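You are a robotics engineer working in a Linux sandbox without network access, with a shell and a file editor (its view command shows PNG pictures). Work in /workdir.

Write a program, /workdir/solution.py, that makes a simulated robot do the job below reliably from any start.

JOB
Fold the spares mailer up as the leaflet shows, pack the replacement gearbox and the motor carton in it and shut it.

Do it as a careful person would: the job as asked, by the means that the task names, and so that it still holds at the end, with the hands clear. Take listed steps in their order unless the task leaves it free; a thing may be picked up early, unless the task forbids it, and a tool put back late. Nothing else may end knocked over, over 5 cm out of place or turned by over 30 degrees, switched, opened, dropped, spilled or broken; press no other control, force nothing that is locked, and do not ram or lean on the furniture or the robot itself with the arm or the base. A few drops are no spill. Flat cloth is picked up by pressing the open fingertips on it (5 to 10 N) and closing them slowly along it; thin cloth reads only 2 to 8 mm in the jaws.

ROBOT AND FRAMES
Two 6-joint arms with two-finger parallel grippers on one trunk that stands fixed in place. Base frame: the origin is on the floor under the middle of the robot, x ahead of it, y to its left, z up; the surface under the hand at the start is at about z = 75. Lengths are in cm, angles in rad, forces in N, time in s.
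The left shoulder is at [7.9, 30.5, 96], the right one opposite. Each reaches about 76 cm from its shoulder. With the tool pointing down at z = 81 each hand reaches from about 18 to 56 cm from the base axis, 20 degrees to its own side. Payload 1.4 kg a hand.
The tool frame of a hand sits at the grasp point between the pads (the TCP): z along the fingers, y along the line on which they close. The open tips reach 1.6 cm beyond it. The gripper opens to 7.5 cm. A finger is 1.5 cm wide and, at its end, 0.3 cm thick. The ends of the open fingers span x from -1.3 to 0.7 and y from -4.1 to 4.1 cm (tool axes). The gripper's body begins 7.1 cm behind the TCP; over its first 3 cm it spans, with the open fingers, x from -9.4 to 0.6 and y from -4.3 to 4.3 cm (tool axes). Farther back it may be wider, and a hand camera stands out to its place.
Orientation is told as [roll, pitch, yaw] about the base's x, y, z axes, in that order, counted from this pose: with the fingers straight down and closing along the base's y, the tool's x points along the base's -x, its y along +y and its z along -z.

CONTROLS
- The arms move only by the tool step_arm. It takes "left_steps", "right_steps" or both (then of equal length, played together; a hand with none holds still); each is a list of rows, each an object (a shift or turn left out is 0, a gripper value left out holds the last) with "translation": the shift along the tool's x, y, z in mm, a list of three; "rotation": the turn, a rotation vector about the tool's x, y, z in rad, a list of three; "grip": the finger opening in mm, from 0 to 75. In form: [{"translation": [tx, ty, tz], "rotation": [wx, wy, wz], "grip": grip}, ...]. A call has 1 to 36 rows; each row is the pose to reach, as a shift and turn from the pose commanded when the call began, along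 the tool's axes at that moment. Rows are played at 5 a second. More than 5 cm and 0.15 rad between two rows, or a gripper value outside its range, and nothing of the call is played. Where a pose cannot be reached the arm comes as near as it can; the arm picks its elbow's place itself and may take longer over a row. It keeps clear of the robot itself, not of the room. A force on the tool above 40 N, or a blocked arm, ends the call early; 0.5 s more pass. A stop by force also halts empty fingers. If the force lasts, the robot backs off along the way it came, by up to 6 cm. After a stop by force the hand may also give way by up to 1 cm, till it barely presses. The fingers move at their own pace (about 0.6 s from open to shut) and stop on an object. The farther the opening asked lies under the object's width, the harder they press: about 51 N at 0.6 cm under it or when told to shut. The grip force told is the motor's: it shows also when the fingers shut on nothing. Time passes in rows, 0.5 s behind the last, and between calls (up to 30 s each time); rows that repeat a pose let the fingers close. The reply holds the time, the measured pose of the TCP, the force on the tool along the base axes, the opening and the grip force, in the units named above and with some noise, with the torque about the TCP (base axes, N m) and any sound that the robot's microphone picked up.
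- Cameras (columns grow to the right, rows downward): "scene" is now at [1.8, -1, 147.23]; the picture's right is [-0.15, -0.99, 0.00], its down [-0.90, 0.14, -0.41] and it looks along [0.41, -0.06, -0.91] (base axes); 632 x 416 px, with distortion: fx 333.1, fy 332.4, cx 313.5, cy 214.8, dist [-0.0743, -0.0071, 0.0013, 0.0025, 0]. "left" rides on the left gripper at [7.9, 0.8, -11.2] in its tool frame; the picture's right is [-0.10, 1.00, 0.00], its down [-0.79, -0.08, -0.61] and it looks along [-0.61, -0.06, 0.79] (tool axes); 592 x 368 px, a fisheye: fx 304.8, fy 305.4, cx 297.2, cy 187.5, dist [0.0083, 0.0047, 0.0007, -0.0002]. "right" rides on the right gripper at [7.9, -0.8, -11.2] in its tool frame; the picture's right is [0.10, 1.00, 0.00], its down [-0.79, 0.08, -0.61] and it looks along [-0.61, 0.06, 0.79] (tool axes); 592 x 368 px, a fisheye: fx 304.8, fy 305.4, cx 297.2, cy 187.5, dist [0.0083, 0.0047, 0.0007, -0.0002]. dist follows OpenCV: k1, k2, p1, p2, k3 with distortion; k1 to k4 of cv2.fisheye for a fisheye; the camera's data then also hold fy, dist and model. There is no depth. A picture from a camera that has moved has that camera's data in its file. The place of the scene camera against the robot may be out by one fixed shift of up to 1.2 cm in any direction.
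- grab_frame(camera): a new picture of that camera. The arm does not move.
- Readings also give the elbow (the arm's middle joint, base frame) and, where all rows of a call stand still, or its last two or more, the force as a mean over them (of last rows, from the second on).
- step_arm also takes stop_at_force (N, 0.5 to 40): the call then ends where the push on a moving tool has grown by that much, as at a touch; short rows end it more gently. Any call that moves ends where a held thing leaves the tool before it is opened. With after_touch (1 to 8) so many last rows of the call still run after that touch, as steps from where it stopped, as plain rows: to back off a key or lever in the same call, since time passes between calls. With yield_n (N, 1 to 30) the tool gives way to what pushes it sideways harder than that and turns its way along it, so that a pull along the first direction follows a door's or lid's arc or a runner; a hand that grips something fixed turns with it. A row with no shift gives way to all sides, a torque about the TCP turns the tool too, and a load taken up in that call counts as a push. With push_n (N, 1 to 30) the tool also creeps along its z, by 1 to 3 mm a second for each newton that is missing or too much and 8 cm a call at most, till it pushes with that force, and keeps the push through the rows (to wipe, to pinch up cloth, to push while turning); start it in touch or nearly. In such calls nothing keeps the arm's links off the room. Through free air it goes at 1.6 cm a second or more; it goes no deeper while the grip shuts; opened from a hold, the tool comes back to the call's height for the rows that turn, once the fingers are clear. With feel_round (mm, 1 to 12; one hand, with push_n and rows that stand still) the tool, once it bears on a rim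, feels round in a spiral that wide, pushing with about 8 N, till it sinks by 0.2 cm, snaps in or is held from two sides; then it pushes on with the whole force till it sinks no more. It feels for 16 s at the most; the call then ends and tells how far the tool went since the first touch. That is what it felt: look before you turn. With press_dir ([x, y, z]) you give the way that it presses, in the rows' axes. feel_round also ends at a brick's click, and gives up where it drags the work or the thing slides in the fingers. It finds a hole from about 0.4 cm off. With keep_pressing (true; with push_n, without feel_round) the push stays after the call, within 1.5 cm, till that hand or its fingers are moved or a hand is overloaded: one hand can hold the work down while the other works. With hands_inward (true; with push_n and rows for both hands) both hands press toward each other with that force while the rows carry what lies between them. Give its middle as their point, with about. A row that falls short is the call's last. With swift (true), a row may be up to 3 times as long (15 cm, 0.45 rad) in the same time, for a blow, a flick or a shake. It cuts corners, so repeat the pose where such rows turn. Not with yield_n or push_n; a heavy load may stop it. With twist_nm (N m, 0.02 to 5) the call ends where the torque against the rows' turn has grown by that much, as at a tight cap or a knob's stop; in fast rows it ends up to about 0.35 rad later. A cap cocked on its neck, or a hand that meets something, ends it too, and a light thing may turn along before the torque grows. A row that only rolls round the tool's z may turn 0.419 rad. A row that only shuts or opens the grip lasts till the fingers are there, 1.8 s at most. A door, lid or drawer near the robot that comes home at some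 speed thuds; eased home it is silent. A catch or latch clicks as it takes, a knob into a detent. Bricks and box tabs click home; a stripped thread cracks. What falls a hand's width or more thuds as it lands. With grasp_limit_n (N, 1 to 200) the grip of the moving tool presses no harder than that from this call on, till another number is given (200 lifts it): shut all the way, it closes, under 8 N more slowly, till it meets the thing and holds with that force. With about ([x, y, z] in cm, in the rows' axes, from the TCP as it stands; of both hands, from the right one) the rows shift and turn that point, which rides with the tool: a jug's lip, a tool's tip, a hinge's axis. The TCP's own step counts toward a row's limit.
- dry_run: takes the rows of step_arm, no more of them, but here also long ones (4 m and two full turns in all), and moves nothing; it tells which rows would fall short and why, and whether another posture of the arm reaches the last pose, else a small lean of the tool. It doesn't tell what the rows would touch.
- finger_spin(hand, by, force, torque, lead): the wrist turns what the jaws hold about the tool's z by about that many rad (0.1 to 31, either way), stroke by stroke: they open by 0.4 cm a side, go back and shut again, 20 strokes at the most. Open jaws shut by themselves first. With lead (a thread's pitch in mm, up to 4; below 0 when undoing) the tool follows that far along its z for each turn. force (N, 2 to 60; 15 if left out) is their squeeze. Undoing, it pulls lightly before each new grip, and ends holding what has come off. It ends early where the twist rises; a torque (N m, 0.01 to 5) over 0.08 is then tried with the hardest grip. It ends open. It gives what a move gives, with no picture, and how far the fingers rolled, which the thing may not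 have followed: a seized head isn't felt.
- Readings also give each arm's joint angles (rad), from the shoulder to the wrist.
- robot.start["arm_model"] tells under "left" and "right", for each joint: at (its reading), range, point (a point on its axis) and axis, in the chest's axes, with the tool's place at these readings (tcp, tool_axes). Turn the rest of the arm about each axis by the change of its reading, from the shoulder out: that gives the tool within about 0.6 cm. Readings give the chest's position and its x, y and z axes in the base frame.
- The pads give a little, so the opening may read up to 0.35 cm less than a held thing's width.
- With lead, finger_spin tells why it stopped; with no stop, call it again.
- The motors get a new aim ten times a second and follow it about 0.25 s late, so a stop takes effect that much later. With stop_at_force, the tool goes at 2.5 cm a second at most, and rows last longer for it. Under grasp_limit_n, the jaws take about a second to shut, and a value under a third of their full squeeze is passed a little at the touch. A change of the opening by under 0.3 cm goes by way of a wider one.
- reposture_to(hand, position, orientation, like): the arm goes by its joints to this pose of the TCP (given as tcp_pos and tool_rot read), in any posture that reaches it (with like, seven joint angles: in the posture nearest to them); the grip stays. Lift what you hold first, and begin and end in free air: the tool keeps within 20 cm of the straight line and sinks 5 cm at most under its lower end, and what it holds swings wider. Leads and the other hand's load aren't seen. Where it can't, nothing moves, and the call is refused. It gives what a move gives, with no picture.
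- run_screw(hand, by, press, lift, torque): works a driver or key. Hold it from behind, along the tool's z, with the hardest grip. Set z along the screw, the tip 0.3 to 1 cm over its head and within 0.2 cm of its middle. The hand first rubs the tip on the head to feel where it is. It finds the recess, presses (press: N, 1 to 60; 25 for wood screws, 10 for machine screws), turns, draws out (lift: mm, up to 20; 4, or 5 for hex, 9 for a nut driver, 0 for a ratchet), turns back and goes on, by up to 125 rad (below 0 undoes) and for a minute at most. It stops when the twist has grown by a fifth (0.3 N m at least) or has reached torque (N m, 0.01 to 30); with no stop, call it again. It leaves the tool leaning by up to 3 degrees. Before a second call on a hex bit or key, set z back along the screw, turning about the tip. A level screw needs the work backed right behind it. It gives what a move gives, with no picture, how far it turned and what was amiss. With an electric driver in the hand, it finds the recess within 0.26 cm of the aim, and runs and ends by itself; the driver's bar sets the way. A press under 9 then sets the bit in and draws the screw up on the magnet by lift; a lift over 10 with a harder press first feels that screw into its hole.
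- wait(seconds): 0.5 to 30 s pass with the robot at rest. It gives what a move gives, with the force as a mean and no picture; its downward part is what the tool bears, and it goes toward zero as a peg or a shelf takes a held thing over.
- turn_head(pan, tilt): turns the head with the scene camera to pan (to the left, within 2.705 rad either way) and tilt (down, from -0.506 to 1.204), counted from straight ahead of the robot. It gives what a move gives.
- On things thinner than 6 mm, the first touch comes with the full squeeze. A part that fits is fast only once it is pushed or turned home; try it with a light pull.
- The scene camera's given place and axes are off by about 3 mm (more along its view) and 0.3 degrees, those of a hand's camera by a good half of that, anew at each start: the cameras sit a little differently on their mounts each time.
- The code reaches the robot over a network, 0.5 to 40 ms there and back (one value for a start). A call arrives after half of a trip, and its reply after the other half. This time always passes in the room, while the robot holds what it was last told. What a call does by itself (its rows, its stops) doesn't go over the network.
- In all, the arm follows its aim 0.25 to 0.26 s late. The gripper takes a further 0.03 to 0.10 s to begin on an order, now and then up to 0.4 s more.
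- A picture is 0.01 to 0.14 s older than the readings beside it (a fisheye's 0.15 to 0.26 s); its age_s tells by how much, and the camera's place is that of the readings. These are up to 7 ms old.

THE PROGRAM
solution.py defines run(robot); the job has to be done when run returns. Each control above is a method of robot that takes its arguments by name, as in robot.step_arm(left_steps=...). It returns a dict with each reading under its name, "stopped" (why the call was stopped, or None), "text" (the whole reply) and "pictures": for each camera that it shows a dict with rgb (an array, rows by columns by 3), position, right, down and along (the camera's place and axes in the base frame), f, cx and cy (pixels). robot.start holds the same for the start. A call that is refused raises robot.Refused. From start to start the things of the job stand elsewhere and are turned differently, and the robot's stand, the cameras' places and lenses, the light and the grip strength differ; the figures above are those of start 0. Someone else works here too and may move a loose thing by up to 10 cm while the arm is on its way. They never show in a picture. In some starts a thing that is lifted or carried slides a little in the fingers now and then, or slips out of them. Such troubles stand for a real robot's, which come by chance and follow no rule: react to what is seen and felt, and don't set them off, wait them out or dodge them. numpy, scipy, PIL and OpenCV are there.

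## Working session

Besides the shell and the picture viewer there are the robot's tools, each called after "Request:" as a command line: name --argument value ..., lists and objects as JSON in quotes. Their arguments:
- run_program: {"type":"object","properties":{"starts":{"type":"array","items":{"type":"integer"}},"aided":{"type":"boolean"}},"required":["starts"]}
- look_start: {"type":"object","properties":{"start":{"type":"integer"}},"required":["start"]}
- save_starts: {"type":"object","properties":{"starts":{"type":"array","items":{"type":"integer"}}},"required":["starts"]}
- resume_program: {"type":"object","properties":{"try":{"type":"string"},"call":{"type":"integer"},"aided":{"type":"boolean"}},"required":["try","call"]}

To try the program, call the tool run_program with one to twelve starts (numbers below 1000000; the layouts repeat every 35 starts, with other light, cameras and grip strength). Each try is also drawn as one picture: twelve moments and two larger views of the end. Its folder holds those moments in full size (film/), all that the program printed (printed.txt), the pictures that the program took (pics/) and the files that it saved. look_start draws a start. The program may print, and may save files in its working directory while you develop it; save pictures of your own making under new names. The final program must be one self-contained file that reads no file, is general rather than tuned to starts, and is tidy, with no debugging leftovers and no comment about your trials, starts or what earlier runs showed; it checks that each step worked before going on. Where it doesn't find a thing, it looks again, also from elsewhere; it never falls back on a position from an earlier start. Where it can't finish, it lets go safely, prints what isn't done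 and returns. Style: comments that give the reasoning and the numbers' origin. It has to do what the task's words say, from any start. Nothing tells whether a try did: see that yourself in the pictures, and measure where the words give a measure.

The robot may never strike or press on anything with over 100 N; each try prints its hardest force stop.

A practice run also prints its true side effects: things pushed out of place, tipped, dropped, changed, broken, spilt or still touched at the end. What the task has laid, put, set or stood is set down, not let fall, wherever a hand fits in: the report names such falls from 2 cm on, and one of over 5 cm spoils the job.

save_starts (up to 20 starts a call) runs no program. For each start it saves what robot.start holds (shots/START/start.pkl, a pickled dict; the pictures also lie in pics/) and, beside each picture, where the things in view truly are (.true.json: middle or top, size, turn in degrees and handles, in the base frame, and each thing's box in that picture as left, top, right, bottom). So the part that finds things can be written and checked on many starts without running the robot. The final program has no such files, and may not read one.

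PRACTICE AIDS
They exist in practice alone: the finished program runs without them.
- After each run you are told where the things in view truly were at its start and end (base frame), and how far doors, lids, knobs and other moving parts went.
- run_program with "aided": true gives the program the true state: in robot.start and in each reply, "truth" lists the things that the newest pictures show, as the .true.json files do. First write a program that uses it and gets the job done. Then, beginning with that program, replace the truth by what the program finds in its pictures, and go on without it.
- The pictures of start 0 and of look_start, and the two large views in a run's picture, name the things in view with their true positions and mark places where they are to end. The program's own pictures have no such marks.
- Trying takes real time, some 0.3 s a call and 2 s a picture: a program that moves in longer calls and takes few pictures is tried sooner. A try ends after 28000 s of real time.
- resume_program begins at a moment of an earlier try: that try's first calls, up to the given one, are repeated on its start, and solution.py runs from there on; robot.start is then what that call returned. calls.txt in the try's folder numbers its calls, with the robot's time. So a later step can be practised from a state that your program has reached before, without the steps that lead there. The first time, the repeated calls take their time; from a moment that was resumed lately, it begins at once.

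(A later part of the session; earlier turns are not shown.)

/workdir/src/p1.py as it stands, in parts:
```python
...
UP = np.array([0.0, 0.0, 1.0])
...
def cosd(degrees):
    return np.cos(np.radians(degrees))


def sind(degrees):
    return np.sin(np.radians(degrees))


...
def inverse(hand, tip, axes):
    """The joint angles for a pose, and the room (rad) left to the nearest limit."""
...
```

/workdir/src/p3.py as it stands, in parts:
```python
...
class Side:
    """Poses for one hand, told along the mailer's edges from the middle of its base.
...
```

```bash
cd /workdir && cat dev/rep.py && cat dev/h.py tmp/t.py tmp/t2.py tmp/t3.py
```

```text
"""Local MuJoCo replica with the robot's API (dev only)."""
import numpy as np, mujoco, cv2, copy
from scipy.spatial import ConvexHull
from scipy.spatial.transform import Rotation as Rot
import sys; sys.path.insert(0,'/workdir/dev')
from lib0 import fk, ik, rpy_of, LO, HI, Rz, R0
TH=0.25
def mir(P,sx,sy=1): return [(sx*x,sy*y) for x,y in P]
def rect(x0,x1,y0,y1): return [(x0,y0),(x1,y0),(x1,y1),(x0,y1)]
EAR=[(8.49,4.95),(12.2,5.05),(12.65,5.4),(12.65,8.7),(10.3,10.25),(8.49,10.3)]
WING=[(7.7,10.85),(8.7,10.9),(10.2,11.7),(11.5,12.9),(12.65,14.6),(12.65,17.1),(7.7,18.9)]
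TUCK=[(7.25,19.5),(7.25,22.65),(7.08,23.5),(6.6,24.2),(5.9,24.68),(5.05,24.85)]
# name,parent,pivot,axis,crease length,polys
PAN=[('front wall','base',(0,-4.65),(-1,0),17,[rect(-8.49,8.49,-9.4,-4.65),rect(1.1,8.49,-10.5,-9.4),rect(-8.49,-1.1,-10.5,-9.4)]),
 ('back wall','base',(0,4.65),(1,0),17,[rect(-8.49,8.49,4.65,10.53)]),
 ('lid','back wall',(0,10.53),(1,0),15.4,[rect(-7.7,7.7,10.53,19.5)]),
 ('tuck flap','lid',(0,19.5),(1,0),14.5,[TUCK+mir(TUCK,-1)])]
for s,n in ((1,'right'),(-1,'left')):
    a=(0,-s)
    PAN+=[(n+' front ear','front wall',(8.49*s,-7),a,5.35,[mir(EAR,s,-1)]),(n+' back ear','back wall',(8.49*s,7),a,5.35,[mir(EAR,s)]),
      (n+' lid wing','lid',(7.7*s,15),a,8,[mir(WING,s)]),(n+' outer wall','base',(8.83*s,0),a,9.3,[mir(rect(8.83,14.72,-4.75,4.75),s)]),
      (n+' wall top',n+' outer wall',(14.72*s,0),a,8.8,[mir(rect(14.72,15.41,-4.4,4.4),s)]),
      (n+' inner wall',n+' wall top',(15.41*s,0),a,8.8,[mir([(15.41,-4.35),(21.05,-4.1),(21.05,4.1),(15.41,4.35)],s)])]
def box(x0,x1,y0,y1,z0,z1): return [(x,y,z) for x in (x0,x1) for y in (y0,y1) for z in (z0,z1)]
def cyl(a,b,r):
    a=np.array(a,float);b=np.array(b,float);d=(b-a)/np.linalg.norm(b-a);u=np.cross(d,[.3,.5,.81]);u/=np.linalg.norm(u);v=np.cross(d,u)
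    return [c+r*(u*np.cos(t)+v*np.sin(t)) for c in (a,b) for t in np.arange(10)*np.pi/5]
class Refused(Exception): pass
class Rep:
    Refused=Refused
    def __init__(s,pose=(38,0,-90),mu=(0.6,0.45,0.5),My=1.35,edge=20,items=((45,30,0),(45,-30,0)),seed=0,err=0,var=0,lim={},soft=(0.004,0.95,0.99)):
        s.geo=[]; meshes=[]; s.rng=np.random.default_rng(seed)
        def G(V,kind,col,mass=None):
            n=f'g{len(s.geo)}'; V=np.array(V,float); s.geo.append([n,V,col])
            meshes.append(f'<mesh name="{n}" vertex="{" ".join(f"{v:.5f}" for v in V.ravel()/100)}"/>')
            at={'card':f'contype="1" conaffinity="15" friction="{mu[2]}"','left':f'contype="2" conaffinity="13" priority="2" condim="4" friction="{mu[0]} 0.002"','right':f'contype="4" conaffinity="11" priority="2" condim="4" friction="{mu[0]} 0.002"'}[kind]
            return f'<geom name="{n}" type="mesh" mesh="{n}" {at} '+(f'mass="{mass}"' if mass else 'density="180"')+'/>'
        f=lambda v:' '.join(f'{x/100:.5f}' for x in v)
        def slab(P,o,col): return G([(x-o[0],y-o[1],z) for x,y in P for z in (-TH/2,TH/2)],'card',col)
        def kids(par,o):
            t=''
            for n,p,c,a,L,polys in PAN:
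                if p!=par: continue
                col=(90,150,230) if 'ear' in n else (130,200,160) if 'wing' in n or 'tuck' in n else (110,165,205)
                t+=f'<body name="{n}" pos="{f([c[0]-o[0],c[1]-o[1],0])}"><joint name="{n}" axis="{a[0]} {a[1]} 0" range="-1.5 {np.radians(lim.get(n,143 if n in ('front wall','back wall') else 170))}" armature="1e-5" damping="{L*3e-4}" frictionloss="{0.05*L/100}" solimpfriction="0.99 0.999 0.001" solreffriction="0.004 1"/>'+''.join(slab(P,c,col) for P in polys)+kids(n,c)+'</body>'
            return t
        W=f'<body name="base" pos="{f([pose[0],pose[1],75+TH/2])}" euler="0 0 {np.radians(pose[2])}"><joint type="free" armature="1e-5"/>'+slab(rect(-8.83,8.83,-4.65,4.65),(0,0),(95,145,185))+kids('base',(0,0))+'</body>'
        for n,p,z,m,c in (('replacement gearbox',items[0],(11.4,2.6,2.1),.08,(30,30,30)),('motor carton',items[1],(5.2,2.8,2.0),.03,(250,220,200))):
            W+=f'<body name="{n}" pos="{f([p[0],p[1],75+z[2]/2])}" euler="0 0 {np.radians(p[2])}"><freejoint/>'+G(box(*[k*v/2 for v in z for k in (-1,1)]),'card',c,m)+'</body>'
        act='';eq=''
        for h,sg in (('left',1),('right',-1)):
            D=(120,70,70) if sg>0 else (70,70,120); Wh=(220,220,220)
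            J=lambda i,ax,ref=0:f'<joint name="{h}{i}" axis="{ax}" ref="{ref}" armature="{[.03,.03,.03,.01,.01,.01][i]}" damping="{[7,7,7,1.2,1.2,1.0][i]}" frictionloss="{[.4,.5,.4,.09,.1,.05][i]}" solimpfriction="0.99 0.999 0.001"/>'
            fg=''
            for k in (1,-1):
                sec=[(1.3,-.4,.75,0,.2),(-1.6,-3.1,.8,.05,.55),(-5.2,-7.5,.8,.3,2.1),(-7,-7.5,.8,.37,2.3)]
                S=[[(x,k*y,z) for x in (a,b) for y in (c,d)] for z,a,b,c,d in sec]
                fg+=f'<body gravcomp="1"><joint name="{h}f{k}" type="slide" axis="0 {k} 0" range="0 0.0375" armature="0.5" damping="60"/>'+''.join(G(S[i]+S[i+1],h,D,.02) for i in range(3))+G([(x,k*y,z) for z,xs in ((1.2,(-.35,.7)),(-1.6,(-2,.7))) for x in xs for y in (-.02,.1)],h,D,.001).replace(f'friction="{mu[0]}','friction="1.1')+'</body>'
            W+=(f'<body pos="{f([6,30*sg,96])}" gravcomp="1">{J(0,f"0 0 {-sg}")}'+G(cyl((0,0,-6),(0,0,2),4),h,Wh,1)+
              f'<body pos="0.02 0 0" gravcomp="1">{J(1,"0 1 0")}'+G(cyl((0,0,0),(0,0,26.4),3.5),h,Wh,1.4)+
              f'<body pos="0 0 0.264" gravcomp="1">{J(2,"0 1 0",np.pi/2)}'+G(cyl((0,0,6),(24.5,0,6),3.2),h,Wh,1)+
              f'<body pos="0.245 0 0.06" gravcomp="1">{J(3,"0 1 0",np.pi/2)}'+G(cyl((0,-3.5,0),(0,3.5,0),3),h,D,.3)+G(cyl((2,0,-7.4),(8,0,-7.4),3),h,D,.2)+
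              f'<body pos="0 0 -0.074" gravcomp="1">{J(4,f"{sg} 0 0",np.pi/2)}{J(5,f"0 0 {sg}")}'+G(cyl((0,0,3),(0,0,-7),3),h,D,.4)+
              f'<body name="{h}tool" pos="-0.044 0 -0.1663" quat="0 0 1 0" gravcomp="1">'+G(box(-9.4,.6,-4.6,4.6,-10.1,-7.1),h,D,.5)+G(cyl((0,.8*sg,-9.5),(7.9,.8*sg,-12.5),.8),h,D,.01)+G(box(6.8,9.8,.8*sg-1.4,.8*sg+1.4,-13.5,-10.5),h,(40,40,40),.03)+fg+'</body>'*6)
            act+=''.join(f'<position joint="{h}{i}" kp="{k}"/>' for i,k in enumerate([80,80,80,10,10,10]))+f'<position name="{h}g" joint="{h}f1" kp="34000" forcerange="-102 102"/>'
            eq+=f'<joint joint1="{h}f1" joint2="{h}f-1" solref="0.004 1" solimp="0.99 0.999 0.001"/>'
        s.m=mujoco.MjModel.from_xml_string(f'''<mujoco><compiler angle="radian"/><option timestep="0.001" integrator="implicitfast" cone="elliptic" impratio="100" noslip_iterations="0"><flag multiccd="enable"/></option>
<default><geom solref="{soft[0]} 1" solimp="{soft[1]} {soft[2]} 0.001"/><joint solreflimit="0.004 1" solimplimit="0.98 0.995 0.001"/></default><asset>{"".join(meshes)}</asset>
<worldbody><geom name="table" type="box" size="0.4 1 0.05" pos="{edge/100+.4} 0 0.7" contype="8" conaffinity="7" priority="1" friction="{mu[1]}"/>{W}</worldbody><equality>{eq}</equality><actuator>{act}</actuator></mujoco>''')
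        m=s.m; s.d=d=mujoco.MjData(m); s.edge=edge
        for g in s.geo:
            H=ConvexHull(g[1]); F={}
            for t,e in zip(H.simplices,H.equations): F.setdefault(tuple(np.round(e,3)),set()).update(t)
            g+=[m.geom(g[0]).bodyid[0],[(np.array(e[:3]),list(v)) for e,v in F.items()]]
        s.jid=np.array([m.joint(p[0]).id for p in PAN]); s.qa=m.jnt_qposadr[s.jid]; s.My=np.array([(My if p[0] in ('front wall','back wall') else 1.15 if p[3][0] else 0.95 if 'top' in p[0] else 0.8)*p[4]/100 for p in PAN])*(1+var*s.rng.uniform(-1,1,len(PAN))); s.mx=np.full(len(PAN),np.radians(14.))
        s.aq={h:m.joint(h+'0').qposadr[0] for h in ('left','right')}; s.ac={'left':0,'right':7}
        s.off={h:s.rng.normal(0,err,3) for h in s.aq}
        s.cmd={}; s.g={}; s.lock={'left':False,'right':False}; s.film=[]; s.every=0; s.views=[(-60,30),(0,89)]; s.hits={}; s.sound=''
        for h,sg in (('left',1),('right',-1)):
            s.cmd[h]=(np.array([30,32.*sg,96]),R0.copy()); q=ik(h,*s.cmd[h])[0]; d.qpos[s.aq[h]:s.aq[h]+8]=[*q,.0375,.0375]; d.ctrl[s.ac[h]:s.ac[h]+7]=[*q,.0375]; s.g[h]=75
        s.run(0.2); s.start=s.reply()
    def preset(s,**mx):
        from lib0 import SH
        for i,p in enumerate(PAN):
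            v=mx.get(SH[p[0]])
            if v is None: continue
            v=np.atleast_1d(v); s.m.qpos_spring[s.qa[i]]=np.radians(v[0]); s.d.qpos[s.qa[i]]=np.radians(v[-1])
        mujoco.mj_forward(s.m,s.d); s.run(0.3); s.start=s.reply()
    def creep(s,dt):
        q=s.d.qpos[s.qa]; r=s.m.qpos_spring[s.qa]; y=.244
        r=np.maximum(r,np.minimum(q-y,.55*(q-y))); r=np.minimum(r,np.maximum(q+y,.58*(q+y))); r=r+np.maximum(.66*(q-y)-r,0)*(q>y)*(1-np.exp(-dt/6.6))
        s.m.qpos_spring[s.qa]=r; s.m.jnt_stiffness[s.jid]=s.My/(y+.72*abs(r))
    def run(s,T,qt=None):
        m,d=s.m,s.d; n=max(1,int(round(T/0.02))); c0=d.ctrl.copy()
        for k in range(n):
            for h,a in s.ac.items():
                if qt and h in qt: d.ctrl[a:a+6]=c0[a:a+6]+(qt[h]-c0[a:a+6])*(k+1)/n
                d.ctrl[a+6]+=np.clip((s.g[h]/2000 if s.g[h]>0 else -.003)-d.ctrl[a+6],-.00125,.00125)
            s.creep(0.02)
            for h in s.lock:
                j=[m.joint(h+n) for n in (' outer wall',' wall top',' inner wall')]; a=np.cumsum([d.qpos[x.qposadr[0]] for x in j])
                if not s.lock[h] and np.array([5.89,.69,5.8])@np.cos(a)>-.95 and abs(a[0]-1.57)<.2 and a[2]>4: s.lock[h]=True; s.sound='sound: a click'
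                if s.lock[h]:
                    for x in j[1:]: m.jnt_range[x.id]=[1.55,1.6]
            mujoco.mj_step(m,d,20)
            if d.ncon:
                ct=m.geom_contype[d.contact.geom]; 
                if (ct.sum(1)==6).any(): s.hits.setdefault('hands',[]).append(round(d.time,1))
            if s.every and int(d.time/s.every+1e-6)>int((d.time-.02)/s.every+1e-6): s.snap()
    def reply(s,stopped=None):
        d=s.d; r=dict(t=round(d.time,1),stopped=stopped,text=s.sound,pictures={}); s.sound=''
        for h,a in s.aq.items():
            q=d.qpos[a:a+6].copy(); p,R,P,A=fk(h,q,True); J=np.vstack([np.cross(A,(p-P)/100).T,A.T]); w=-np.linalg.lstsq(J.T,d.actuator_force[s.ac[h]:s.ac[h]+6],rcond=1e-2)[0]
            r.update({h+'_tcp_pos':np.round(p-s.off[h],2).tolist(),h+'_tool_rot':rpy_of(R).tolist(),h+'_force':np.round(w[:3],1).tolist(),h+'_width':round(max(0,(d.qpos[a+6]+d.qpos[a+7])*100),2),h+'_joint angles':np.insert(q,2,0).tolist()})
        T=[]
        for n,b in (('spares mailer','base'),('replacement gearbox',)*2,('motor carton',)*2):
            B=d.body(b); R=B.xmat.reshape(3,3); T.append(dict(name=n,centre=np.round(B.xpos*100,2).tolist(),yaw=round(np.degrees(np.arctan2(R[1,0],R[0,0])),1),tilt=round(np.degrees(np.arccos(min(1,R[2,2]))))))
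        for p,a in zip(PAN,s.qa): T.append(dict(name='spares mailer '+p[0],now=round(np.degrees(d.qpos[a]),1)))
        r['truth']=T; return r
    def step_arm(s,left_steps=None,right_steps=None,swift=False,grasp_limit_n=None,**kw):
        rows={h:v for h,v in (('left',left_steps),('right',right_steps)) if v}; c0=dict(s.cmd); k=3 if swift else 1
        for h in rows:
            if grasp_limit_n: s.m.actuator(h+'g').forcerange=np.array([-2,2])*min(51,grasp_limit_n)
        for i in range(len(next(iter(rows.values())))):
            qt={}
            for h,v in rows.items():
                p,R=c0[h]; w=v[i]; n=(p+R@np.array(w.get('translation',[0,0,0]))/10,R@Rot.from_rotvec(w.get('rotation',[0,0,0])).as_matrix())
                if np.linalg.norm(n[0]-s.cmd[h][0])>5*k or Rot.from_matrix(n[1].T@s.cmd[h][1]).magnitude()>.15*k: raise Refused('row too long')
                s.cmd[h]=n; s.g[h]=w.get('grip',s.g[h]); q,mg=ik(h,n[0]+s.off[h],n[1]); qt[h]=np.clip(q,LO,HI)
                cm=n[0]+n[1]@[7.9,0,-11.2]
                if cm[0]<19 and cm[2]<88: s.hits.setdefault('plate '+h,[]).append(round(s.d.time,1))
                if mg<0: s.hits.setdefault('reach '+h,[]).append(round(s.d.time,1))
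            s.run(0.2,qt)
        s.run(0.4); return s.reply()
    def wait(s,seconds): s.creep(seconds); s.run(min(seconds,.5)); return s.reply()
    def grab_frame(s,camera): return dict(pictures={},truth=s.reply()['truth'])
    def turn_head(s,pan,tilt): return s.reply()
    def draw(s,az,el,W=380,H=300,sc=8,c=(0,2,7)):
        B=s.d.body('base'); R=B.xmat.reshape(3,3); M=Rz(np.arctan2(R[1,0],R[0,0])); c=B.xpos*100+M@c
        a,e=np.radians([az,el]); back=M@[np.sin(a)*np.cos(e),-np.cos(a)*np.cos(e),np.sin(e)]; rt=M@[np.cos(a),np.sin(a),0]; V=np.array([rt,-np.cross(back,rt),-back])
        im=np.full((H,W,3),245,np.uint8); Z=np.full((H,W),1e9,np.float32); light=np.array([-.3,-.5,-.8])
        for n,P,col,b,F in s.geo:
            if col==(220,220,220) or any(k in s.m.body(b).name for k in getattr(s,'hide',())): continue
            R=V@s.d.xmat[b].reshape(3,3); Q=(P@R.T+V@(s.d.xpos[b]*100-c))*sc+[W/2,H/2,0]
            for nn,ix in F:
                nn=R@nn
                if nn[2]>-.02: continue
                q=Q[ix]; x0,y0=np.maximum(np.floor(q[:,:2].min(0)).astype(int),0); x1,y1=np.minimum(np.ceil(q[:,:2].max(0)).astype(int)+1,[W,H])
                if x1<=x0 or y1<=y0: continue
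                hull=cv2.convexHull(np.round((q[:,:2]-[x0,y0])*16).astype(np.int32)); mk=np.zeros((y1-y0,x1-x0),np.uint8); cv2.fillConvexPoly(mk,hull,1,8,4); cv2.polylines(mk,[hull],True,2,1,8,4)
                z=np.clip(q[0,2]-((np.arange(x0,x1)[None]-q[0,0])*nn[0]+(np.arange(y0,y1)[:,None]-q[0,1])*nn[1])/nn[2],q[:,2].min(),q[:,2].max())
                zz=Z[y0:y1,x0:x1]; k=(mk>0)&(z<zz); zz[k]=z[k]; cc=np.array(col)*(.6+.4*max(0,nn@light)); im[y0:y1,x0:x1][k]=cc; im[y0:y1,x0:x1][k&(mk==2)]=cc*.5
        return im
    def snap(s,txt=''):
        im=np.vstack([s.draw(*v) for v in s.views]); cv2.putText(im,f'{s.d.time:.1f} {txt}',(3,14),0,.5,(0,0,200),1); im[:,-1]=0; im[-1]=0; s.film.append(im)
    def save(s,path='/workdir/tmp/m.png',cols=4,n=8):
        F=s.film
        if not F: return
        if len(F)>n: F=[F[int(round(i))] for i in np.linspace(0,len(F)-1,n)]
        cols=min(cols,len(F)); F=F+[0*F[0]]*(-len(F)%cols); cv2.imwrite(path,np.vstack([np.hstack(F[i:i+cols]) for i in range(0,len(F),cols)]))
if __name__=='__main__':
    import time
    r=Rep(); r.snap(); r.preset(F=140,B=140,lfe=140,rfe=140,lbe=140,rbe=140,ro=60,rt=110,ri=70); t=time.time(); r.run(5); print(time.time()-t); r.snap(); r.save()
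    from lib0 import tline; print(tline(r.reply()))
"""harness: runs src on the replica with truth"""
import sys; sys.path.insert(0,'/workdir/dev')
from rep import Rep
from lib0 import tru, tline
exec(open('/workdir/src/p1.py').read()); exec(open('/workdir/src/p3.py').read())
np.set_printoptions(precision=1,suppress=True,linewidth=200)
exec(open('/workdir/dev/te.py').read())
QUIET=False; ONLY=HANDS
LEVEL=1
def note(n,level=1):
    if QUIET or level>LEVEL: return
    r=J.arms.reply; o=''
    for h in ONLY:
        s=J.side(h); A=np.array([s.u,s.v,UP]); o+=f" {h[0].upper()}{A@(J.arms.pose(h).tip-s.origin)}F{A@J.arms.exerted(h)}w{J.arms.width(h):.2f}"
    print(f"{r['t']} {n}:{o} |",tline(r),r['text'],{k:(v[0],v[-1]) for k,v in R.hits.items()} or ''); R.hits.clear(); R.snap(n)
def setup(pre={},**k):
    global R,J
    R=Rep(**k); R.preset(**pre); a=Arms(R,lambda h,q:np.zeros(6)); J=Job(a,TruthEyes(a)); return R,J
exec(open('/workdir/dev/h.py').read())
R,J=setup(pose=(37.6,1.5,-173),items=((45,45,0),(45,-45,0))); R.views=[(90,10,380,260,7,(0,6,9))]
J.front_wall(); J.eyes.look(); J.back_wall(); J.eyes.look(); hold=J.face_robot(); J.eyes.look()
R.film=R.film[3:6]+R.film[-9:]; R.save(n=12)
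exec(open('/workdir/dev/h.py').read())
R,J=setup(pose=(40,0,-90),items=((45,45,0),(45,-45,0)),pre=dict(F=84,B=83,LID=-15)); R.views=[(0,10)]
g=J.hold_front('right',6,3.5); J.move({'right':[g.backed(6),g]}); J.move({'right':g.gripping(0)},settle=1)
s='left'; ONLY=[s]; J.ears(s); J.eyes.look(); R.film=[]; J.side_wall(s); J.eyes.look(); R.views=[(0,70)]; J.wing(s); R.save(n=16)
exec(open('/workdir/dev/h.py').read())
R,J=setup(pose=(40,0,0),items=((45,45,0),(45,-45,0)),pre=dict(F=(86,89),B=(84,89),LID=-15,T=55,lfe=(85,89),rfe=(85,89),lbe=(80,89),rbe=(80,89),lo=(48,90),ro=(48,90),lt=(48,90),rt=(48,90),li=(55,90),ri=(55,90),lw=84,rw=84)); R.views=[(90,3,380,260,12,(0,0,7))]; R.hide=['right ']
J.lower_lid(); J.tuck(); R.film=R.film[-8:]; R.save(n=8)
```

```bash
cd /workdir && cat dev/real.py dev/te.py dev/mk2.sh dev/e16.py dev/last.sh dev/f.sh dev/st.py dev/cal24.py && cat dev/cam0.py dev/fit0.py
```

```text
import pickle, time
np.set_printoptions(precision=1,suppress=True,linewidth=200)
SH={'front wall':'F','back wall':'B','lid':'LID','tuck flap':'T','left front ear':'lfe','right front ear':'rfe','left back ear':'lbe','right back ear':'rbe','left outer wall':'lo','right outer wall':'ro','left wall top':'lt','right wall top':'rt','left inner wall':'li','right inner wall':'ri','left lid wing':'lw','right lid wing':'rw'}
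_T={}
def tru(r):
    t=r['truth']; t=t['things'] if isinstance(t,dict) else t
    _T.update({x['name']:x for x in t}); return _T
def tline(r):
    T=tru(r); m=T['spares mailer']
    return f"M{m['centre']} {m['yaw']} tilt{m['tilt']} "+' '.join(f"{v}={T['spares mailer '+k]['now']:.0f}" for k,v in SH.items() if 'spares mailer '+k in T and abs(T['spares mailer '+k]['now'])>=1.5)
_out=open('log.txt','w')
def say(*a): print(*a,file=_out,flush=True)
def extra(r): return [l for l in r['text'].split('\n') if not l.startswith(('t:','left_','right_','left j','right j','chest','head','stops so'))]
ONLY=HANDS
def note(n,level=1):
    r=J.arms.reply; o=''
    for h in ONLY:
        s=J.side(h); A=np.array([s.u,s.v,UP]); o+=f" {h[0].upper()}{A@(J.arms.pose(h).tip-s.origin)}F{A@J.arms.exerted(h)}w{J.arms.width(h):.2f}"
    say(f"{'#' if level>1 else ''}{r['t']} {n}:{o} |",tline(r))
class Spy:
    def __init__(s,r): s.r=r; s.start=r.start; s.Refused=r.Refused; tru(r.start)
    def __getattr__(s,n):
        def f(**k):
            r=getattr(s.r,n)(**k)
            if 'truth' in r: tru(r)
            if n=='step_arm' and extra(r): say('   !',r['t'],extra(r))
            return r
        return f
def skew(v): return np.array([[0,-v[2],v[1]],[v[2],0,-v[0]],[-v[1],v[0],0]])
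def old_basis(h,q):
    t,R,P,A=forward(h,q); p=t-R@TIP; tip=p+R@[0,0,1.6]; Jm=np.vstack([np.cross(A,tip-P).T,A.T])/57.3; Z=np.zeros((3,3))
    pts=[(1.47,(P[1]+P[2])/2,2),(0.98,(P[2]+P[3])/2,3),(0.47,(P[3]+P[4])/2,4),(0.4,P[4],5),(0.7,p+R@[-4.4,0,-9],6)]
    g=np.array([sum(m*.0981*((c-P[j])[0]*A[j][1]-(c-P[j])[1]*A[j][0]) for m,c,k in pts if j<k) for j in range(6)])-[0,7,5,.5,0,0]
    return np.hstack([Jm*1.5,np.vstack([R,Z])*.15,np.vstack([Z,R])/57.3*.3,np.vstack([np.eye(3),Z])*1.0,np.vstack([-skew(tip-P[0]),np.eye(3)])[:,:2]/57.3*1.0,(Jm*g)[:,1:5]*[.1,.1,.5,.5]])
def setup(robot):
    global J
    a=Arms(Spy(robot),lambda h,q:old_basis(h,q)@CAL[h]); J=Job(a,TruthEyes(a)); return J
def see(*c):
    for x in c: J.arms.robot.grab_frame(camera=x)
def sync(*hands):
    A=J.arms
    for h in hands or HANDS:
        p=A.reading(h); A.reply=A.robot.reposture_to(hand=h,position=A.reply[h+'_tcp_pos'],orientation=A.reply[h+'_tool_rot']); A.sent[h]=p; A.aim[h]=A.pose(h)
def need(**k):
    inv={v:n for n,v in SH.items()}
    for n,v in k.items():
        if _T['spares mailer '+inv[n]]['now']<v: raise Failed('need '+n)
def soft_sync():
    A=J.arms
    for h in HANDS: A.sent[h]=A.reading(h); A.aim[h]=A.pose(h)
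_S={}
_play0=Arms._play
def _play1(s,*a):
    try: _play0(s,*a)
    finally:
        _S[round(s.reply['t'],1)]={k:{h:(p.tip.tolist(),p.axes.tolist(),float(p.grip),p.force.tolist()) for h,p in getattr(s,k).items()} for k in ('sent','aim')}
        pickle.dump(_S,open('state.pkl','wb'))
Arms._play=_play1
def restore():
    for k,v in STATE.items(): setattr(J.arms,k,{h:Pose(p[0],np.array(p[1]),p[2],p[3]) for h,p in v.items()})
class TruthEyes:
    def __init__(s,arms): s.arms=arms; s.look()
    def look(s,*a,**k):
        T=tru(s.arms.reply); m=T['spares mailer']; s.place=np.array([*m['centre'][:2],np.radians(m['yaw'])]); s.angle={k[14:]:v['now'] for k,v in T.items() if k.startswith('spares mailer ') and 'now' in v}; s.T=T
#!/bin/bash
cd /workdir; cat src/p1.py src/p3.py dev/te.py dev/cal24.py dev/real.py "$@" > solution.py; python3 -m py_compile solution.py; date
def run(robot):
    global ONLY
    J=setup(robot); look=lambda:(see('scene'),J.eyes.look()); sync()
    try:
        J.front_wall(); look(); need(F=120); J.back_wall(); look(); need(B=70); hold=J.face_robot(); look()
        for s,k in ((OTHER[hold],'l'),(hold,'r')):
            ONLY=[s]; J.ears(s); look(); need(**{k+'fe':50,k+'be':50}); J.side_wall(s); look(); need(**{k+'t':70}); J.wing(s); look()
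            if s!=hold: J.change_hands(s); J.eyes.look()
    except Failed as e: say(e); see('scene')
#!/bin/bash
cd /workdir; date; D=$(ls -d runs/*|tail -1); echo $D; grep -v "^#" $D/log.txt;  dev/mont.py tmp/m.png ${1:-3} ${2:-0.8} $(ls $D/pics/*.png | grep -v /000_|tail -${3:-9})
#!/bin/bash
sed -E -e 's/ [a-zA-Z]+=-?[012]\b//g' -e 's/w0.00//g' -e 's/ tilt0//' -e 's/, 75\.[12][0-9]?\]/]/' -e 's/  +/ /g' -e 's/\[ /[/g' -e 's/ \]/]/g' | cut -c1-${1:-200}
#!/usr/bin/env python3
"""st.py RUN TIME -> tmp/state.py and the call number"""
import sys,pickle,glob
d=glob.glob(f'/workdir/runs/{sys.argv[1]}*')[0]; t=float(sys.argv[2]); S=pickle.load(open(d+'/state.pkl','rb'))
open('/workdir/tmp/state.py','w').write('STATE='+repr(S[t])+'\n')
print(d,min((l.split() for l in open(d+'/calls.txt') if 'step_arm' in l),key=lambda l:abs(float(l[1])-t)))
CAL={'left': [-0.188, -0.063, 0.02, 0.911, -0.117, 1.42, -0.161, 0.511, 0.296, -0.303, -0.365, -0.363, 0.449, -0.024, -0.327, 0.249, -0.297, 0.092, 0.25, 0.487, -0.157], 'right': [-0.472, 0.205, 0.552, 2.373, -0.749, 0.1, -1.506, -0.214, 1.953, -0.7, -0.261, 0.053, 1.854, 0.343, 0.062, -0.44, -0.392, -0.127, 0.484, 0.587, -0.478]}
import numpy as np, cv2, json, pickle, glob
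from scipy.spatial.transform import Rotation as Rot
class Cam:
    def __init__(s,d):
        s.p=np.array(d['position'],float); A=np.column_stack([d['right'],d['down'],d['along']]); s.R=Rot.from_matrix(A).as_matrix()
        s.f=np.array([d['f'],d['fy']]); s.c=np.array([d['cx'],d['cy']]); s.k=np.array(d['dist']); s.fish=d['model']=='fisheye'; s.rgb=d.get('rgb')
    def pix(s,Q):
        x,y,z=Q[...,0],Q[...,1],Q[...,2]; k=s.k
        if s.fish:
            r=np.hypot(x,y)+1e-9; t=np.arctan2(r,z); t2=t*t
            g=t*(1+t2*(k[0]+t2*(k[1]+t2*(k[2]+t2*k[3]))))/r; u,v=x*g,y*g
        else:
            z=np.maximum(z,1e-3); x=x/z;y=y/z; r2=np.minimum(x*x+y*y,2.5); g=1+r2*(k[0]+r2*(k[1]+r2*k[4]))
            u=x*g+2*k[2]*x*y+k[3]*(r2+2*x*x); v=y*g+k[2]*(r2+2*y*y)+2*k[3]*x*y
        return np.stack([u,v],-1)*s.f+s.c
    def proj(s,P): return s.pix((np.asarray(P,float)-s.p)@s.R)
    def ray(s,uv):
        uv=np.asarray(uv,float).reshape(-1,1,2); K=np.array([[s.f[0],0,s.c[0]],[0,s.f[1],s.c[1]],[0,0,1]])
        n=(cv2.fisheye.undistortPoints(uv,K,s.k) if s.fish else cv2.undistortPoints(uv,K,s.k)).reshape(-1,2)
        d=np.c_[n,np.ones(len(n))]; return (d/np.linalg.norm(d,axis=1)[:,None])@s.R.T
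def load(path):
    d=json.load(open(path[:-4]+'.json')); d['rgb']=cv2.imread(path)[...,::-1].copy(); return Cam(d)
def shot(s):
    d=pickle.load(open(f'/workdir/shots/{s}/start.pkl','rb')); T={}
    for c in ['scene','left','right']:
        for t in json.load(open(f'/workdir/shots/{s}/pics/000_{c}.true.json'))['things']: T[t['name']]=t
    return d,T
CEN={'back wall':(0,7.6),'front wall':(0,-7.57),'left back ear':(-10.5,7.44),'left front ear':(-10.5,-7.44),'right back ear':(10.5,7.44),'right front ear':(10.5,-7.44),'left inner wall':(-18.27,0),'right inner wall':(18.27,0),'left outer wall':(-11.8,0),'right outer wall':(11.8,0),'left wall top':(-15.08,0),'right wall top':(15.08,0),'lid':(0,15.06),'tuck flap':(0,22.12),'left lid wing':(-9.82,15),'right lid wing':(9.82,15)}
def flat_pose(T):
    a=[0j]; b=[complex(*T['spares mailer']['centre'][:2])]
    for k,v in CEN.items():
        if 'spares mailer '+k in T: a.append(complex(*v)); b.append(complex(*T['spares mailer '+k]['centre'][:2]))
    a=np.array(a);b=np.array(b); r=((b-b.mean())*np.conj(a-a.mean())).sum(); r/=abs(r); t=b.mean()-r*a.mean()
    return np.array([t.real,t.imag,np.angle(r)])
def rect(cam,pose,res=20,ext=(-23,23,-12,26),z=75.25):
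    X,Y=np.meshgrid(np.arange(ext[0],ext[1],1/res),np.arange(ext[3],ext[2],-1/res)); c,s=np.cos(pose[2]),np.sin(pose[2])
    uv=cam.proj(np.stack([pose[0]+c*X-s*Y,pose[1]+s*X+c*Y,0*X+z],-1)).astype(np.float32)
    return cv2.remap(cam.rgb,uv[...,0],uv[...,1],cv2.INTER_CUBIC)
exec(open('/workdir/dev/lib0.py').read()); exec(open('/workdir/dev/cam0.py').read())
HALF=[(1.1,-10.5),(8.49,-10.5),(8.6,-10.3),(10.3,-10.2),(12.65,-8.7),(12.65,-5.4),None,(12.9,-4.75),(14.72,-4.75),None,(14.9,-4.4),(21.05,-4.1),(21.05,-1.1),None,(21.05,1.1),(21.05,4.1),(14.9,4.4),None,(14.72,4.75),(12.9,4.75),None,(12.65,5.4),(12.65,8.7),(10.3,10.2),None,(9.5,11.25),(10.2,11.7),(11.5,12.9),(12.65,14.6),(12.65,17.1),(7.9,18.85),None,(7.25,19.7),(7.25,22.65),(7.08,23.5),(6.6,24.2),(5.9,24.68),(5.05,24.85),(0,24.85)]
def outline(step=0.4):
    P=[];N=[];I=[]
    for i,(a,b) in enumerate(zip(HALF,HALF[1:])):
        if a is None or b is None: continue
        a=np.array(a);b=np.array(b);L=np.linalg.norm(b-a);n=max(1,int(L/step));t=(b-a)/L
        for k in range(n):
            p=a+(b-a)*(k+.5)/n
            for s in (1,-1): P.append([s*p[0],p[1],0.25]);N.append([s*t[1],-t[0],0]);I.append((i,(k+.5)/n))
    return np.array(P),np.array(N),np.array(I)
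OP,ON,OI=outline()
def cardness(rgb):
    f=cv2.GaussianBlur(rgb.astype(np.float32),(0,0),0.8); s=f.sum(-1); c=(f[...,0]-f[...,2])/(s+1)
    br=s>0.55*np.percentile(s,90); v=c[br]; lo,hi=np.percentile(v,[8,97])
    for _ in range(5): m=(lo+hi)/2; lo,hi=np.median(v[v<m]),np.median(v[v>=m])
    y=(c-lo)/(hi-lo)*s; y/=np.median(y[br&(c>m)])
    dark=cv2.morphologyEx((s<0.42*np.percentile(s,90)).astype(np.uint8),cv2.MORPH_OPEN,np.ones((9,9),np.uint8))
    return y,cv2.dilate(dark,np.ones((9,9),np.uint8))
def fitcam(cam,pose,draw=None,ranges=(45,30,20,12,8,5,4,4)):
    y,dark=cardness(cam.rgb); M=Rz(pose[2]); P=OP@M.T+[pose[0],pose[1],75]; N=ON@M.T; Tn=np.cross([0,0,1],N)
    p0,Rc=cam.p.copy(),cam.R.copy(); x=np.zeros(6); H,W=y.shape
    def pr(x,P): return cam.pix((P-p0-x[:3])@(Rot.from_rotvec(x[3:]).as_matrix()@Rc))
    for rg in ranges:
        uv=pr(x,P); t=pr(x,P+0.05*Tn)-uv; t/=np.linalg.norm(t,axis=1)[:,None]; n=np.c_[t[:,1],-t[:,0]]; n*=np.sign(((pr(x,P+0.05*N)-uv)*n).sum(1))[:,None]
        d=np.arange(-rg-3,rg+3.1,0.5); S=(uv[:,None]+d[None,:,None]*n[:,None]).astype(np.float32)
        v=cv2.remap(y,S[...,0],S[...,1],cv2.INTER_LINEAR); bad=cv2.remap(dark,S[...,0],S[...,1],cv2.INTER_NEAREST,borderValue=1)>0
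        g=v[:,:-6]-v[:,6:]; g[bad[:,:-6]|bad[:,6:]]=0; dd=d[3:-3]
        k=(np.minimum(g,0.8)*(1-0.4*np.abs(dd)/rg)).argmax(1); i=np.arange(len(k))
        for _ in range(4): k=np.clip(k,1,len(dd)-2); k=k+(g[i,k+1]>g[i,k])-(g[i,k-1]>g[i,k])
        k=np.clip(k,1,len(dd)-2); a,b,c=g[i,k-1],g[i,k],g[i,k+1]; ok=(b>0.3)&(a>0)&(c>0)
        off=dd[k]+0.25*np.clip((a-c)/(a-2*b+c-1e-9),-1,1); tg=(uv+off[:,None]*n)[ok]; n=n[ok]; Q=P[ok]
        for it in range(3):
            f=lambda x:((pr(x,Q)-tg)*n).sum(1); r=f(x); J=np.stack([(f(x+1e-4*e)-r)/1e-4 for e in np.eye(6)],1)
            sg=max(0.7,rg/5); w=1/(1+(r/sg)**2)/sg**2; L=np.diag([1,1,1,100,100,100.])
            x=x-np.linalg.solve(J.T@(w[:,None]*J)+L,J.T@(w*r)+L@x)
    cam.p=p0+x[:3]; cam.R=Rot.from_rotvec(x[3:]).as_matrix()@Rc
    if draw:
        im=cv2.resize(cam.rgb[...,::-1],None,fx=2,fy=2)
        for u,o in zip(pr(x,P),ok): cv2.circle(im,(int(u[0]*2+1),int(u[1]*2+1)),1,(0,255,0) if o else (0,0,255),-1)
        cv2.imwrite(draw,im)
    return x,ok,np.median(np.abs(r)),tg
def skew(v): return np.array([[0,-v[2],v[1]],[v[2],0,-v[0]],[-v[1],v[0],0]])
def grav(p,R,P,A):
    pts=[(1.47,(P[1]+P[2])/2,2),(0.98,(P[2]+P[3])/2,3),(0.47,(P[3]+P[4])/2,4),(0.4,P[4],5),(0.7,p+R@[-4.4,0,-9],6)]
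    return np.array([sum(m*np.cross(c-P[j],[0,0,-.0981])@A[j] for m,c,k in pts if j<k) for j in range(6)])
def basis(h,q):
    p,R,P,A=fk(h,q,True); tip=p+R@[0,0,1.6]; J=np.vstack([np.cross(A,tip-P).T,A.T])/57.3; Z=np.zeros((3,3))
    g=grav(p,R,P,A)-[0,7,5,.5,0,0]
    return np.hstack([J*1.5,np.vstack([R,Z])*.15,np.vstack([Z,R])/57.3*.3,np.vstack([np.eye(3),Z])*1.0,np.vstack([-skew(tip-P[0]),np.eye(3)])[:,:2]/57.3*1.0,(J*g)[:,1:5]*[.1,.1,.5,.5]])
def calib(rec,h):
    X=[];Y=[];w=np.array([10,10,10,300,300,300.])
    for e in rec:
        if e['h']!=h or e['tag'][0]!='p': continue
        x=e['x']; q=q6(e['r'],h); p,R=fk(h,q); X.append(basis(h,q)*w[:,None]); Y.append(w*np.r_[x[:3]+np.cross(x[3:],p+R@[0,0,1.6]-e['p0']),x[3:]])
    X=np.vstack(X);Y=np.concatenate(Y); return np.linalg.solve(X.T@X+np.eye(X.shape[1]),X.T@Y)
class Lab:
    def __init__(s,robot,cal,fp=None):
        np.set_printoptions(precision=2,suppress=True,linewidth=200)
        s.b=Bot(robot); s.r=robot; s.cal=cal; s.out=open('log.txt','w'); s.t0=time.time()
        s.place(flat_pose(tru(robot.start)) if fp is None else fp)
    def place(s,fp): s.fp=fp; s.c=np.array([*fp[:2],75.]); s.M=Rz(fp[2])
    def pose(s,h,tip,z,x,g=0):
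        R=s.M@frame(z,x); t=s.c+s.M@np.array(tip,float); e=basis(h,ik(h,t-R@[0,0,1.6],R)[0])@s.cal[h]
        R=Rot.from_rotvec(-e[3:]).as_matrix()@R; p=t-e[:3]-R@[0,0,1.6]
        if ik(h,p,R)[1]<0: s.say('UNREACH',h,tip,ik(h,p,R))
        return (p,R,g)
    def go(s,L=None,R=None,**kw): return s.b.go(left=L and s.pose('left',*L),right=R and s.pose('right',*R),**kw)
    def path(s,h,P,**kw): return s.b.play({h:[s.pose(h,*p) for p in P]},**kw)
    def tip(s,h):
        p,R=s.b.meas(h); return s.M.T@(p+R@[0,0,1.6]+(basis(h,q6(s.b.last,h))@s.cal[h])[:3]-s.c)
    def say(s,*a): print(*a,file=s.out,flush=True)
    def log(s,n,h='right'):
        r=s.b.last; x=[l for l in r['text'].split('\n') if not l.startswith(('t:','left_','right_','left j','right j','chest','head'))]
        s.say(n,f"t={r['t']} tip={s.tip(h)} F={np.round(s.M.T@r[h+'_force'])} w={r[h+'_width']}|",tline(r),x or '')
    def see(s,h,fit=False):
        r=s.r.grab_frame(camera=h)
        if fit:
            c=Cam(r['pictures'][h]); p,R=s.b.meas(h); m=c.R.T@(p+R@[0,0,1.6]-c.p); x,ok,e,_=fitcam(c,s.fp); s.say('   seen tip',s.M.T@(c.p+c.R@m-s.c),ok.sum(),round(e,2))
```

```bash
cd /workdir && time python3 tmp/t.py | dev/f.sh
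```

```text
6.9 butt: L[0.2 0.1 0.4]F[-3.8 -0.3 -16.1] R[25. -0.1 0.]F[-7.5 0. -4.] | M[37.6, 1.51] -173.0 
10.7 lift: L[0.2 0.1 0.4]F[-3.7 -0.3 -16.] R[19.1 -0.1 12.2]F[-3.8 0. -0.8] | M[37.6, 1.51] -173.0 B=5 LID=47 T=7 
12.7 let go: L[0.2 0.1 0.4]F[-0.4 -0.3 -16.] R[26.5 0. 3.2]F[-0.6 -0.2 -1.1] | M[37.59, 1.51] -173.0 LID=18 
17.3 pin: L[-15.1 1.3 0.4]F[0.2 0.1 -12.7] R[23.7 1.6 0.2]F[-0.7 -0.3 0.6] | M[37.62, 1.08, 77.85] -172.7 tilt15 LID=15 T=20 
23.7 112: L[-15. 1.4 0.4]F[-0.1 0.1 -13.] R[18.3 1.6 3.5]F[-6.2 -0.5 -2.] | M[37.6, 1.21, 77.69] -172.9 tilt14 LID=14 T=114 
28.9 over: L[12.9 2.1 3.1]F[0.3 0.5 0.6] R[12. 2.5 3.2]F[-0.6 -0.5 -1.8] | M[37.56, 1.56] -172.9 LID=18 T=56 
30.3 tilt: L[12.9 2.2 3.1]F[0.2 0.5 0.5] R[12.1 2.4 0.4]F[-0.5 -0.2 -4.7] | M[37.59, 1.15, 77.85] -172.9 tilt15 LID=15 T=56 
31.7 under: L[9.3 2.7 0.6]F[-2.4 -0.6 -2.4] R[12.1 2.4 0.4]F[-0.5 -0.2 -4.7] | M[37.58, 1.18, 77.72] -172.9 tilt14 LID=15 T=56 
34.7 pin: L[9.6 2.6 0.2]F[-1.4 -0.1 -0.2] R[2.1 2.4 0.6]F[-1.6 -0.3 -16.4] | M[37.61, 1.57, 75.34] -173.0 tilt3 F=10 B=3 LID=18 T=56 
44.3 140: L[1.5 2.8 2.7]F[-12.4 -0.9 -13.3] R[2.2 2.4 0.4]F[-1.8 -0.3 -16.5] | M[37.55, 1.42] -172.4 F=143 LID=18 T=56 
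45.3 hold: L[1.5 2.8 2.7]F[-5.6 -0.2 -13.7] R[2.2 2.4 0.4]F[-1.9 -0.3 -16.6] | M[37.52, 1.36] -172.4 F=143 LID=18 T=56 
48.9 under: L[1.6 2.8 2.7]F[-5. -0.1 -13.4] R[18.1 2.1 0.5]F[-0.5 -0.7 0.2] | M[37.47, 1.26] -172.6 F=143 LID=18 T=56 
52.9 108: L[1.6 2.8 2.6]F[-4.3 -0.1 -13.] R[4.6 1.9 12.1]F[-2.4 0.1 -1.] | M[37.41, 1.11] -173.4 F=143 B=69 LID=44 T=56 
54.9 back: L[1.6 2.9 2.6]F[-4.6 -0.1 -13.2] R[9.7 2.2 2.7]F[-10.7 -3.8 -5.9] | M[37.4, 1.15] -173.3 F=143 B=32 LID=23 T=56 
60.5 140: L[1.7 2.9 2.5]F[-5.1 -0.2 -13.6] R[1.3 2. 3.2]F[-11.1 -1.3 -13.6] | M[37.33, 1.2] -173.1 F=143 B=141 LID=-22 T=23 
61.5 hold: L[1.7 2.9 2.8]F[-7. -0.4 -9.4] R[1. 2. 3.2]F[-7.3 0.2 -14.1] | M[37.29, 1.48] -172.7 F=143 B=141 LID=-23 T=23 
65.0 lid: L[0.6 3. 3.6]F[-4.5 -0.6 -8.3] R[1. 2.1 3.2]F[-7.4 0.2 -14.] | M[37.28, 1.52] -172.2 F=143 B=141 LID=-55 T=28 
68.8 off: L[17.7 4.2 8.9]F[2.3 0.2 2.4] R[23.8 4. 7.9]F[1.7 0.7 1.] | M[37.3, 1.54] -172.1 F=87 B=84 LID=-24 T=36 
73.8 pinch: L[17.6 3.8 8.9]F[1.7 0.2 1.8] R[-5.1 3.7 3.9]F[-0.1 -0.5 -0.7]w0.24 | M[37.29, 1.59] -172.2 F=84 B=83 LID=-24 T=36 
77.0 turned: L[17.6 3.8 8.9]F[1.5 0.2 1.6] R[4.8 1.4 4.]F[-0.2 0.4 -0.4]w0.21 | M[41.72, 0.17] -90.4 F=83 B=81 LID=-25 T=36 
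real	0m14.873s
user	0m14.950s
sys	0m0.086s
```

View /workdir/tmp/m.png

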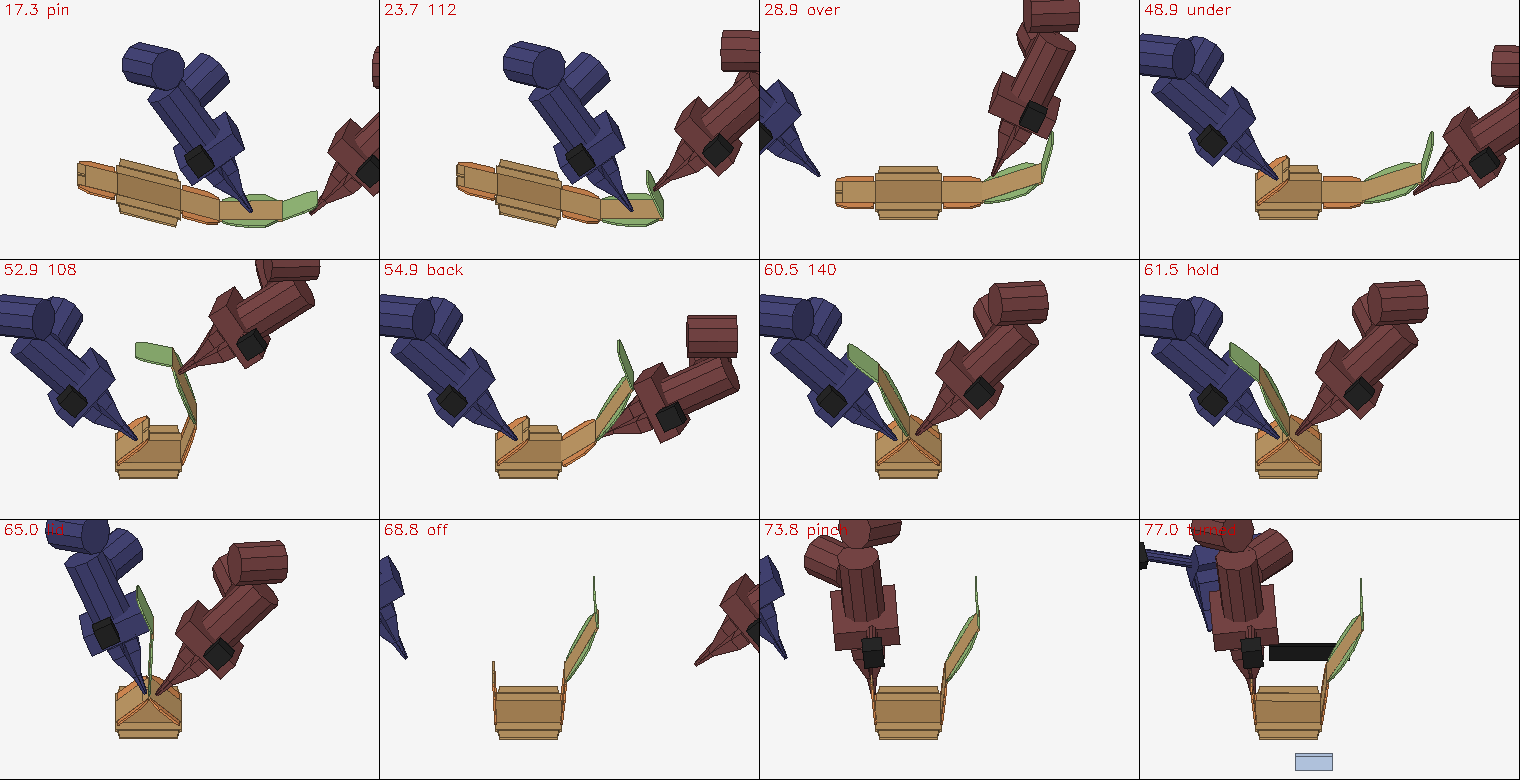

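View /workdir/start0/pics/000_scene.png

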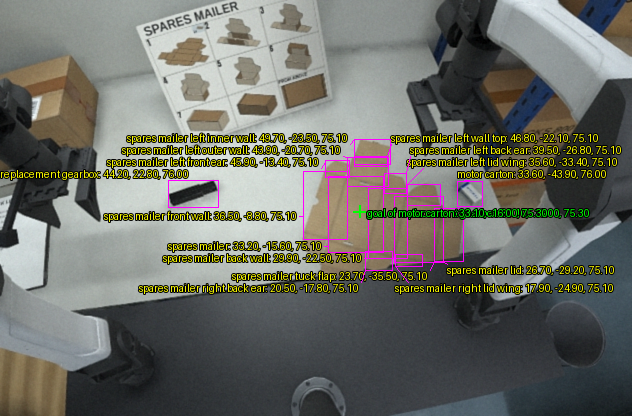

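```bash
cd /workdir && cat > tmp/a.py <<'E'
exec(open('/workdir/src/p1.py').read()); exec(open('/workdir/src/p3.py').read())
np.set_printoptions(precision=2,suppress=True,linewidth=200)
w=Side('left',[41.5,0,-np.pi/2])
for E in (100,120):
  for psi in (0,30,45,60,80):
    for cam in (1,-1):
        o=[]
        for e in (100,80,60,40,20,0,-20,-40):
            hinge=w(5,-4.8+8.97*cosd(E),5.85+8.97*sind(E)).tip
            d=cosd(e)*w.v+sind(e)*UP
            z=-(cosd(psi)*d+sind(psi)*w.u); x=cam*(cosd(psi)*w.u-sind(psi)*d)
            A=np.column_stack([x,np.cross(z,x),z]); o.append(inverse('left',hinge+2*d,A)[1])
        print(E,psi,cam,np.array(o))
E
python3 tmp/a.py
```

```text
100 0 1 [-0.53  0.18  0.8   0.93  0.7   0.04 -0.65 -0.91]
100 0 -1 [-0.35  0.   -0.02  0.03  0.19 -0.19 -0.83 -1.08]
100 30 1 [ 0.    0.72  0.97  0.78  0.54 -0.2  -0.7  -0.91]
100 30 -1 [ 0.18  0.16  0.17  0.24  0.35 -0.22 -0.69 -0.94]
100 45 1 [ 0.36  0.88  0.92  0.69  0.41 -0.25 -0.68 -0.88]
100 45 -1 [ 0.19  0.19  0.22  0.28  0.38 -0.13 -0.55 -0.82]
100 60 1 [ 0.5   0.6   0.7   0.68  0.33 -0.21 -0.59 -0.79]
100 60 -1 [ 0.15  0.17  0.21  0.29  0.38 -0.   -0.36 -0.63]
100 80 1 [ 0.2   0.25  0.3   0.35  0.25 -0.07 -0.32 -0.49]
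100 80 -1 [-0.32 -0.17 -0.01  0.15  0.29  0.19 -0.03 -0.23]
120 0 1 [-0.73  0.01  0.78  0.96  0.76  0.06 -0.56 -0.8 ]
120 0 -1 [-0.36  0.03  0.01  0.07  0.22 -0.15 -0.74 -0.98]
120 30 1 [-0.17  0.64  0.94  0.85  0.53 -0.16 -0.62 -0.82]
120 30 -1 [ 0.16  0.18  0.2   0.26  0.36 -0.16 -0.6  -0.84]
120 45 1 [ 0.13  0.87  0.9   0.79  0.42 -0.19 -0.6  -0.79]
120 45 -1 [ 0.21  0.21  0.24  0.3   0.38 -0.07 -0.47 -0.72]
120 60 1 [ 0.44  0.59  0.68  0.77  0.36 -0.15 -0.51 -0.7 ]
120 60 -1 [ 0.17  0.18  0.23  0.3   0.39  0.06 -0.29 -0.55]
120 80 1 [ 0.19  0.24  0.29  0.33  0.3  -0.01 -0.25 -0.41]
120 80 -1 [-0.28 -0.14  0.01  0.17  0.28  0.26  0.04 -0.16]
```

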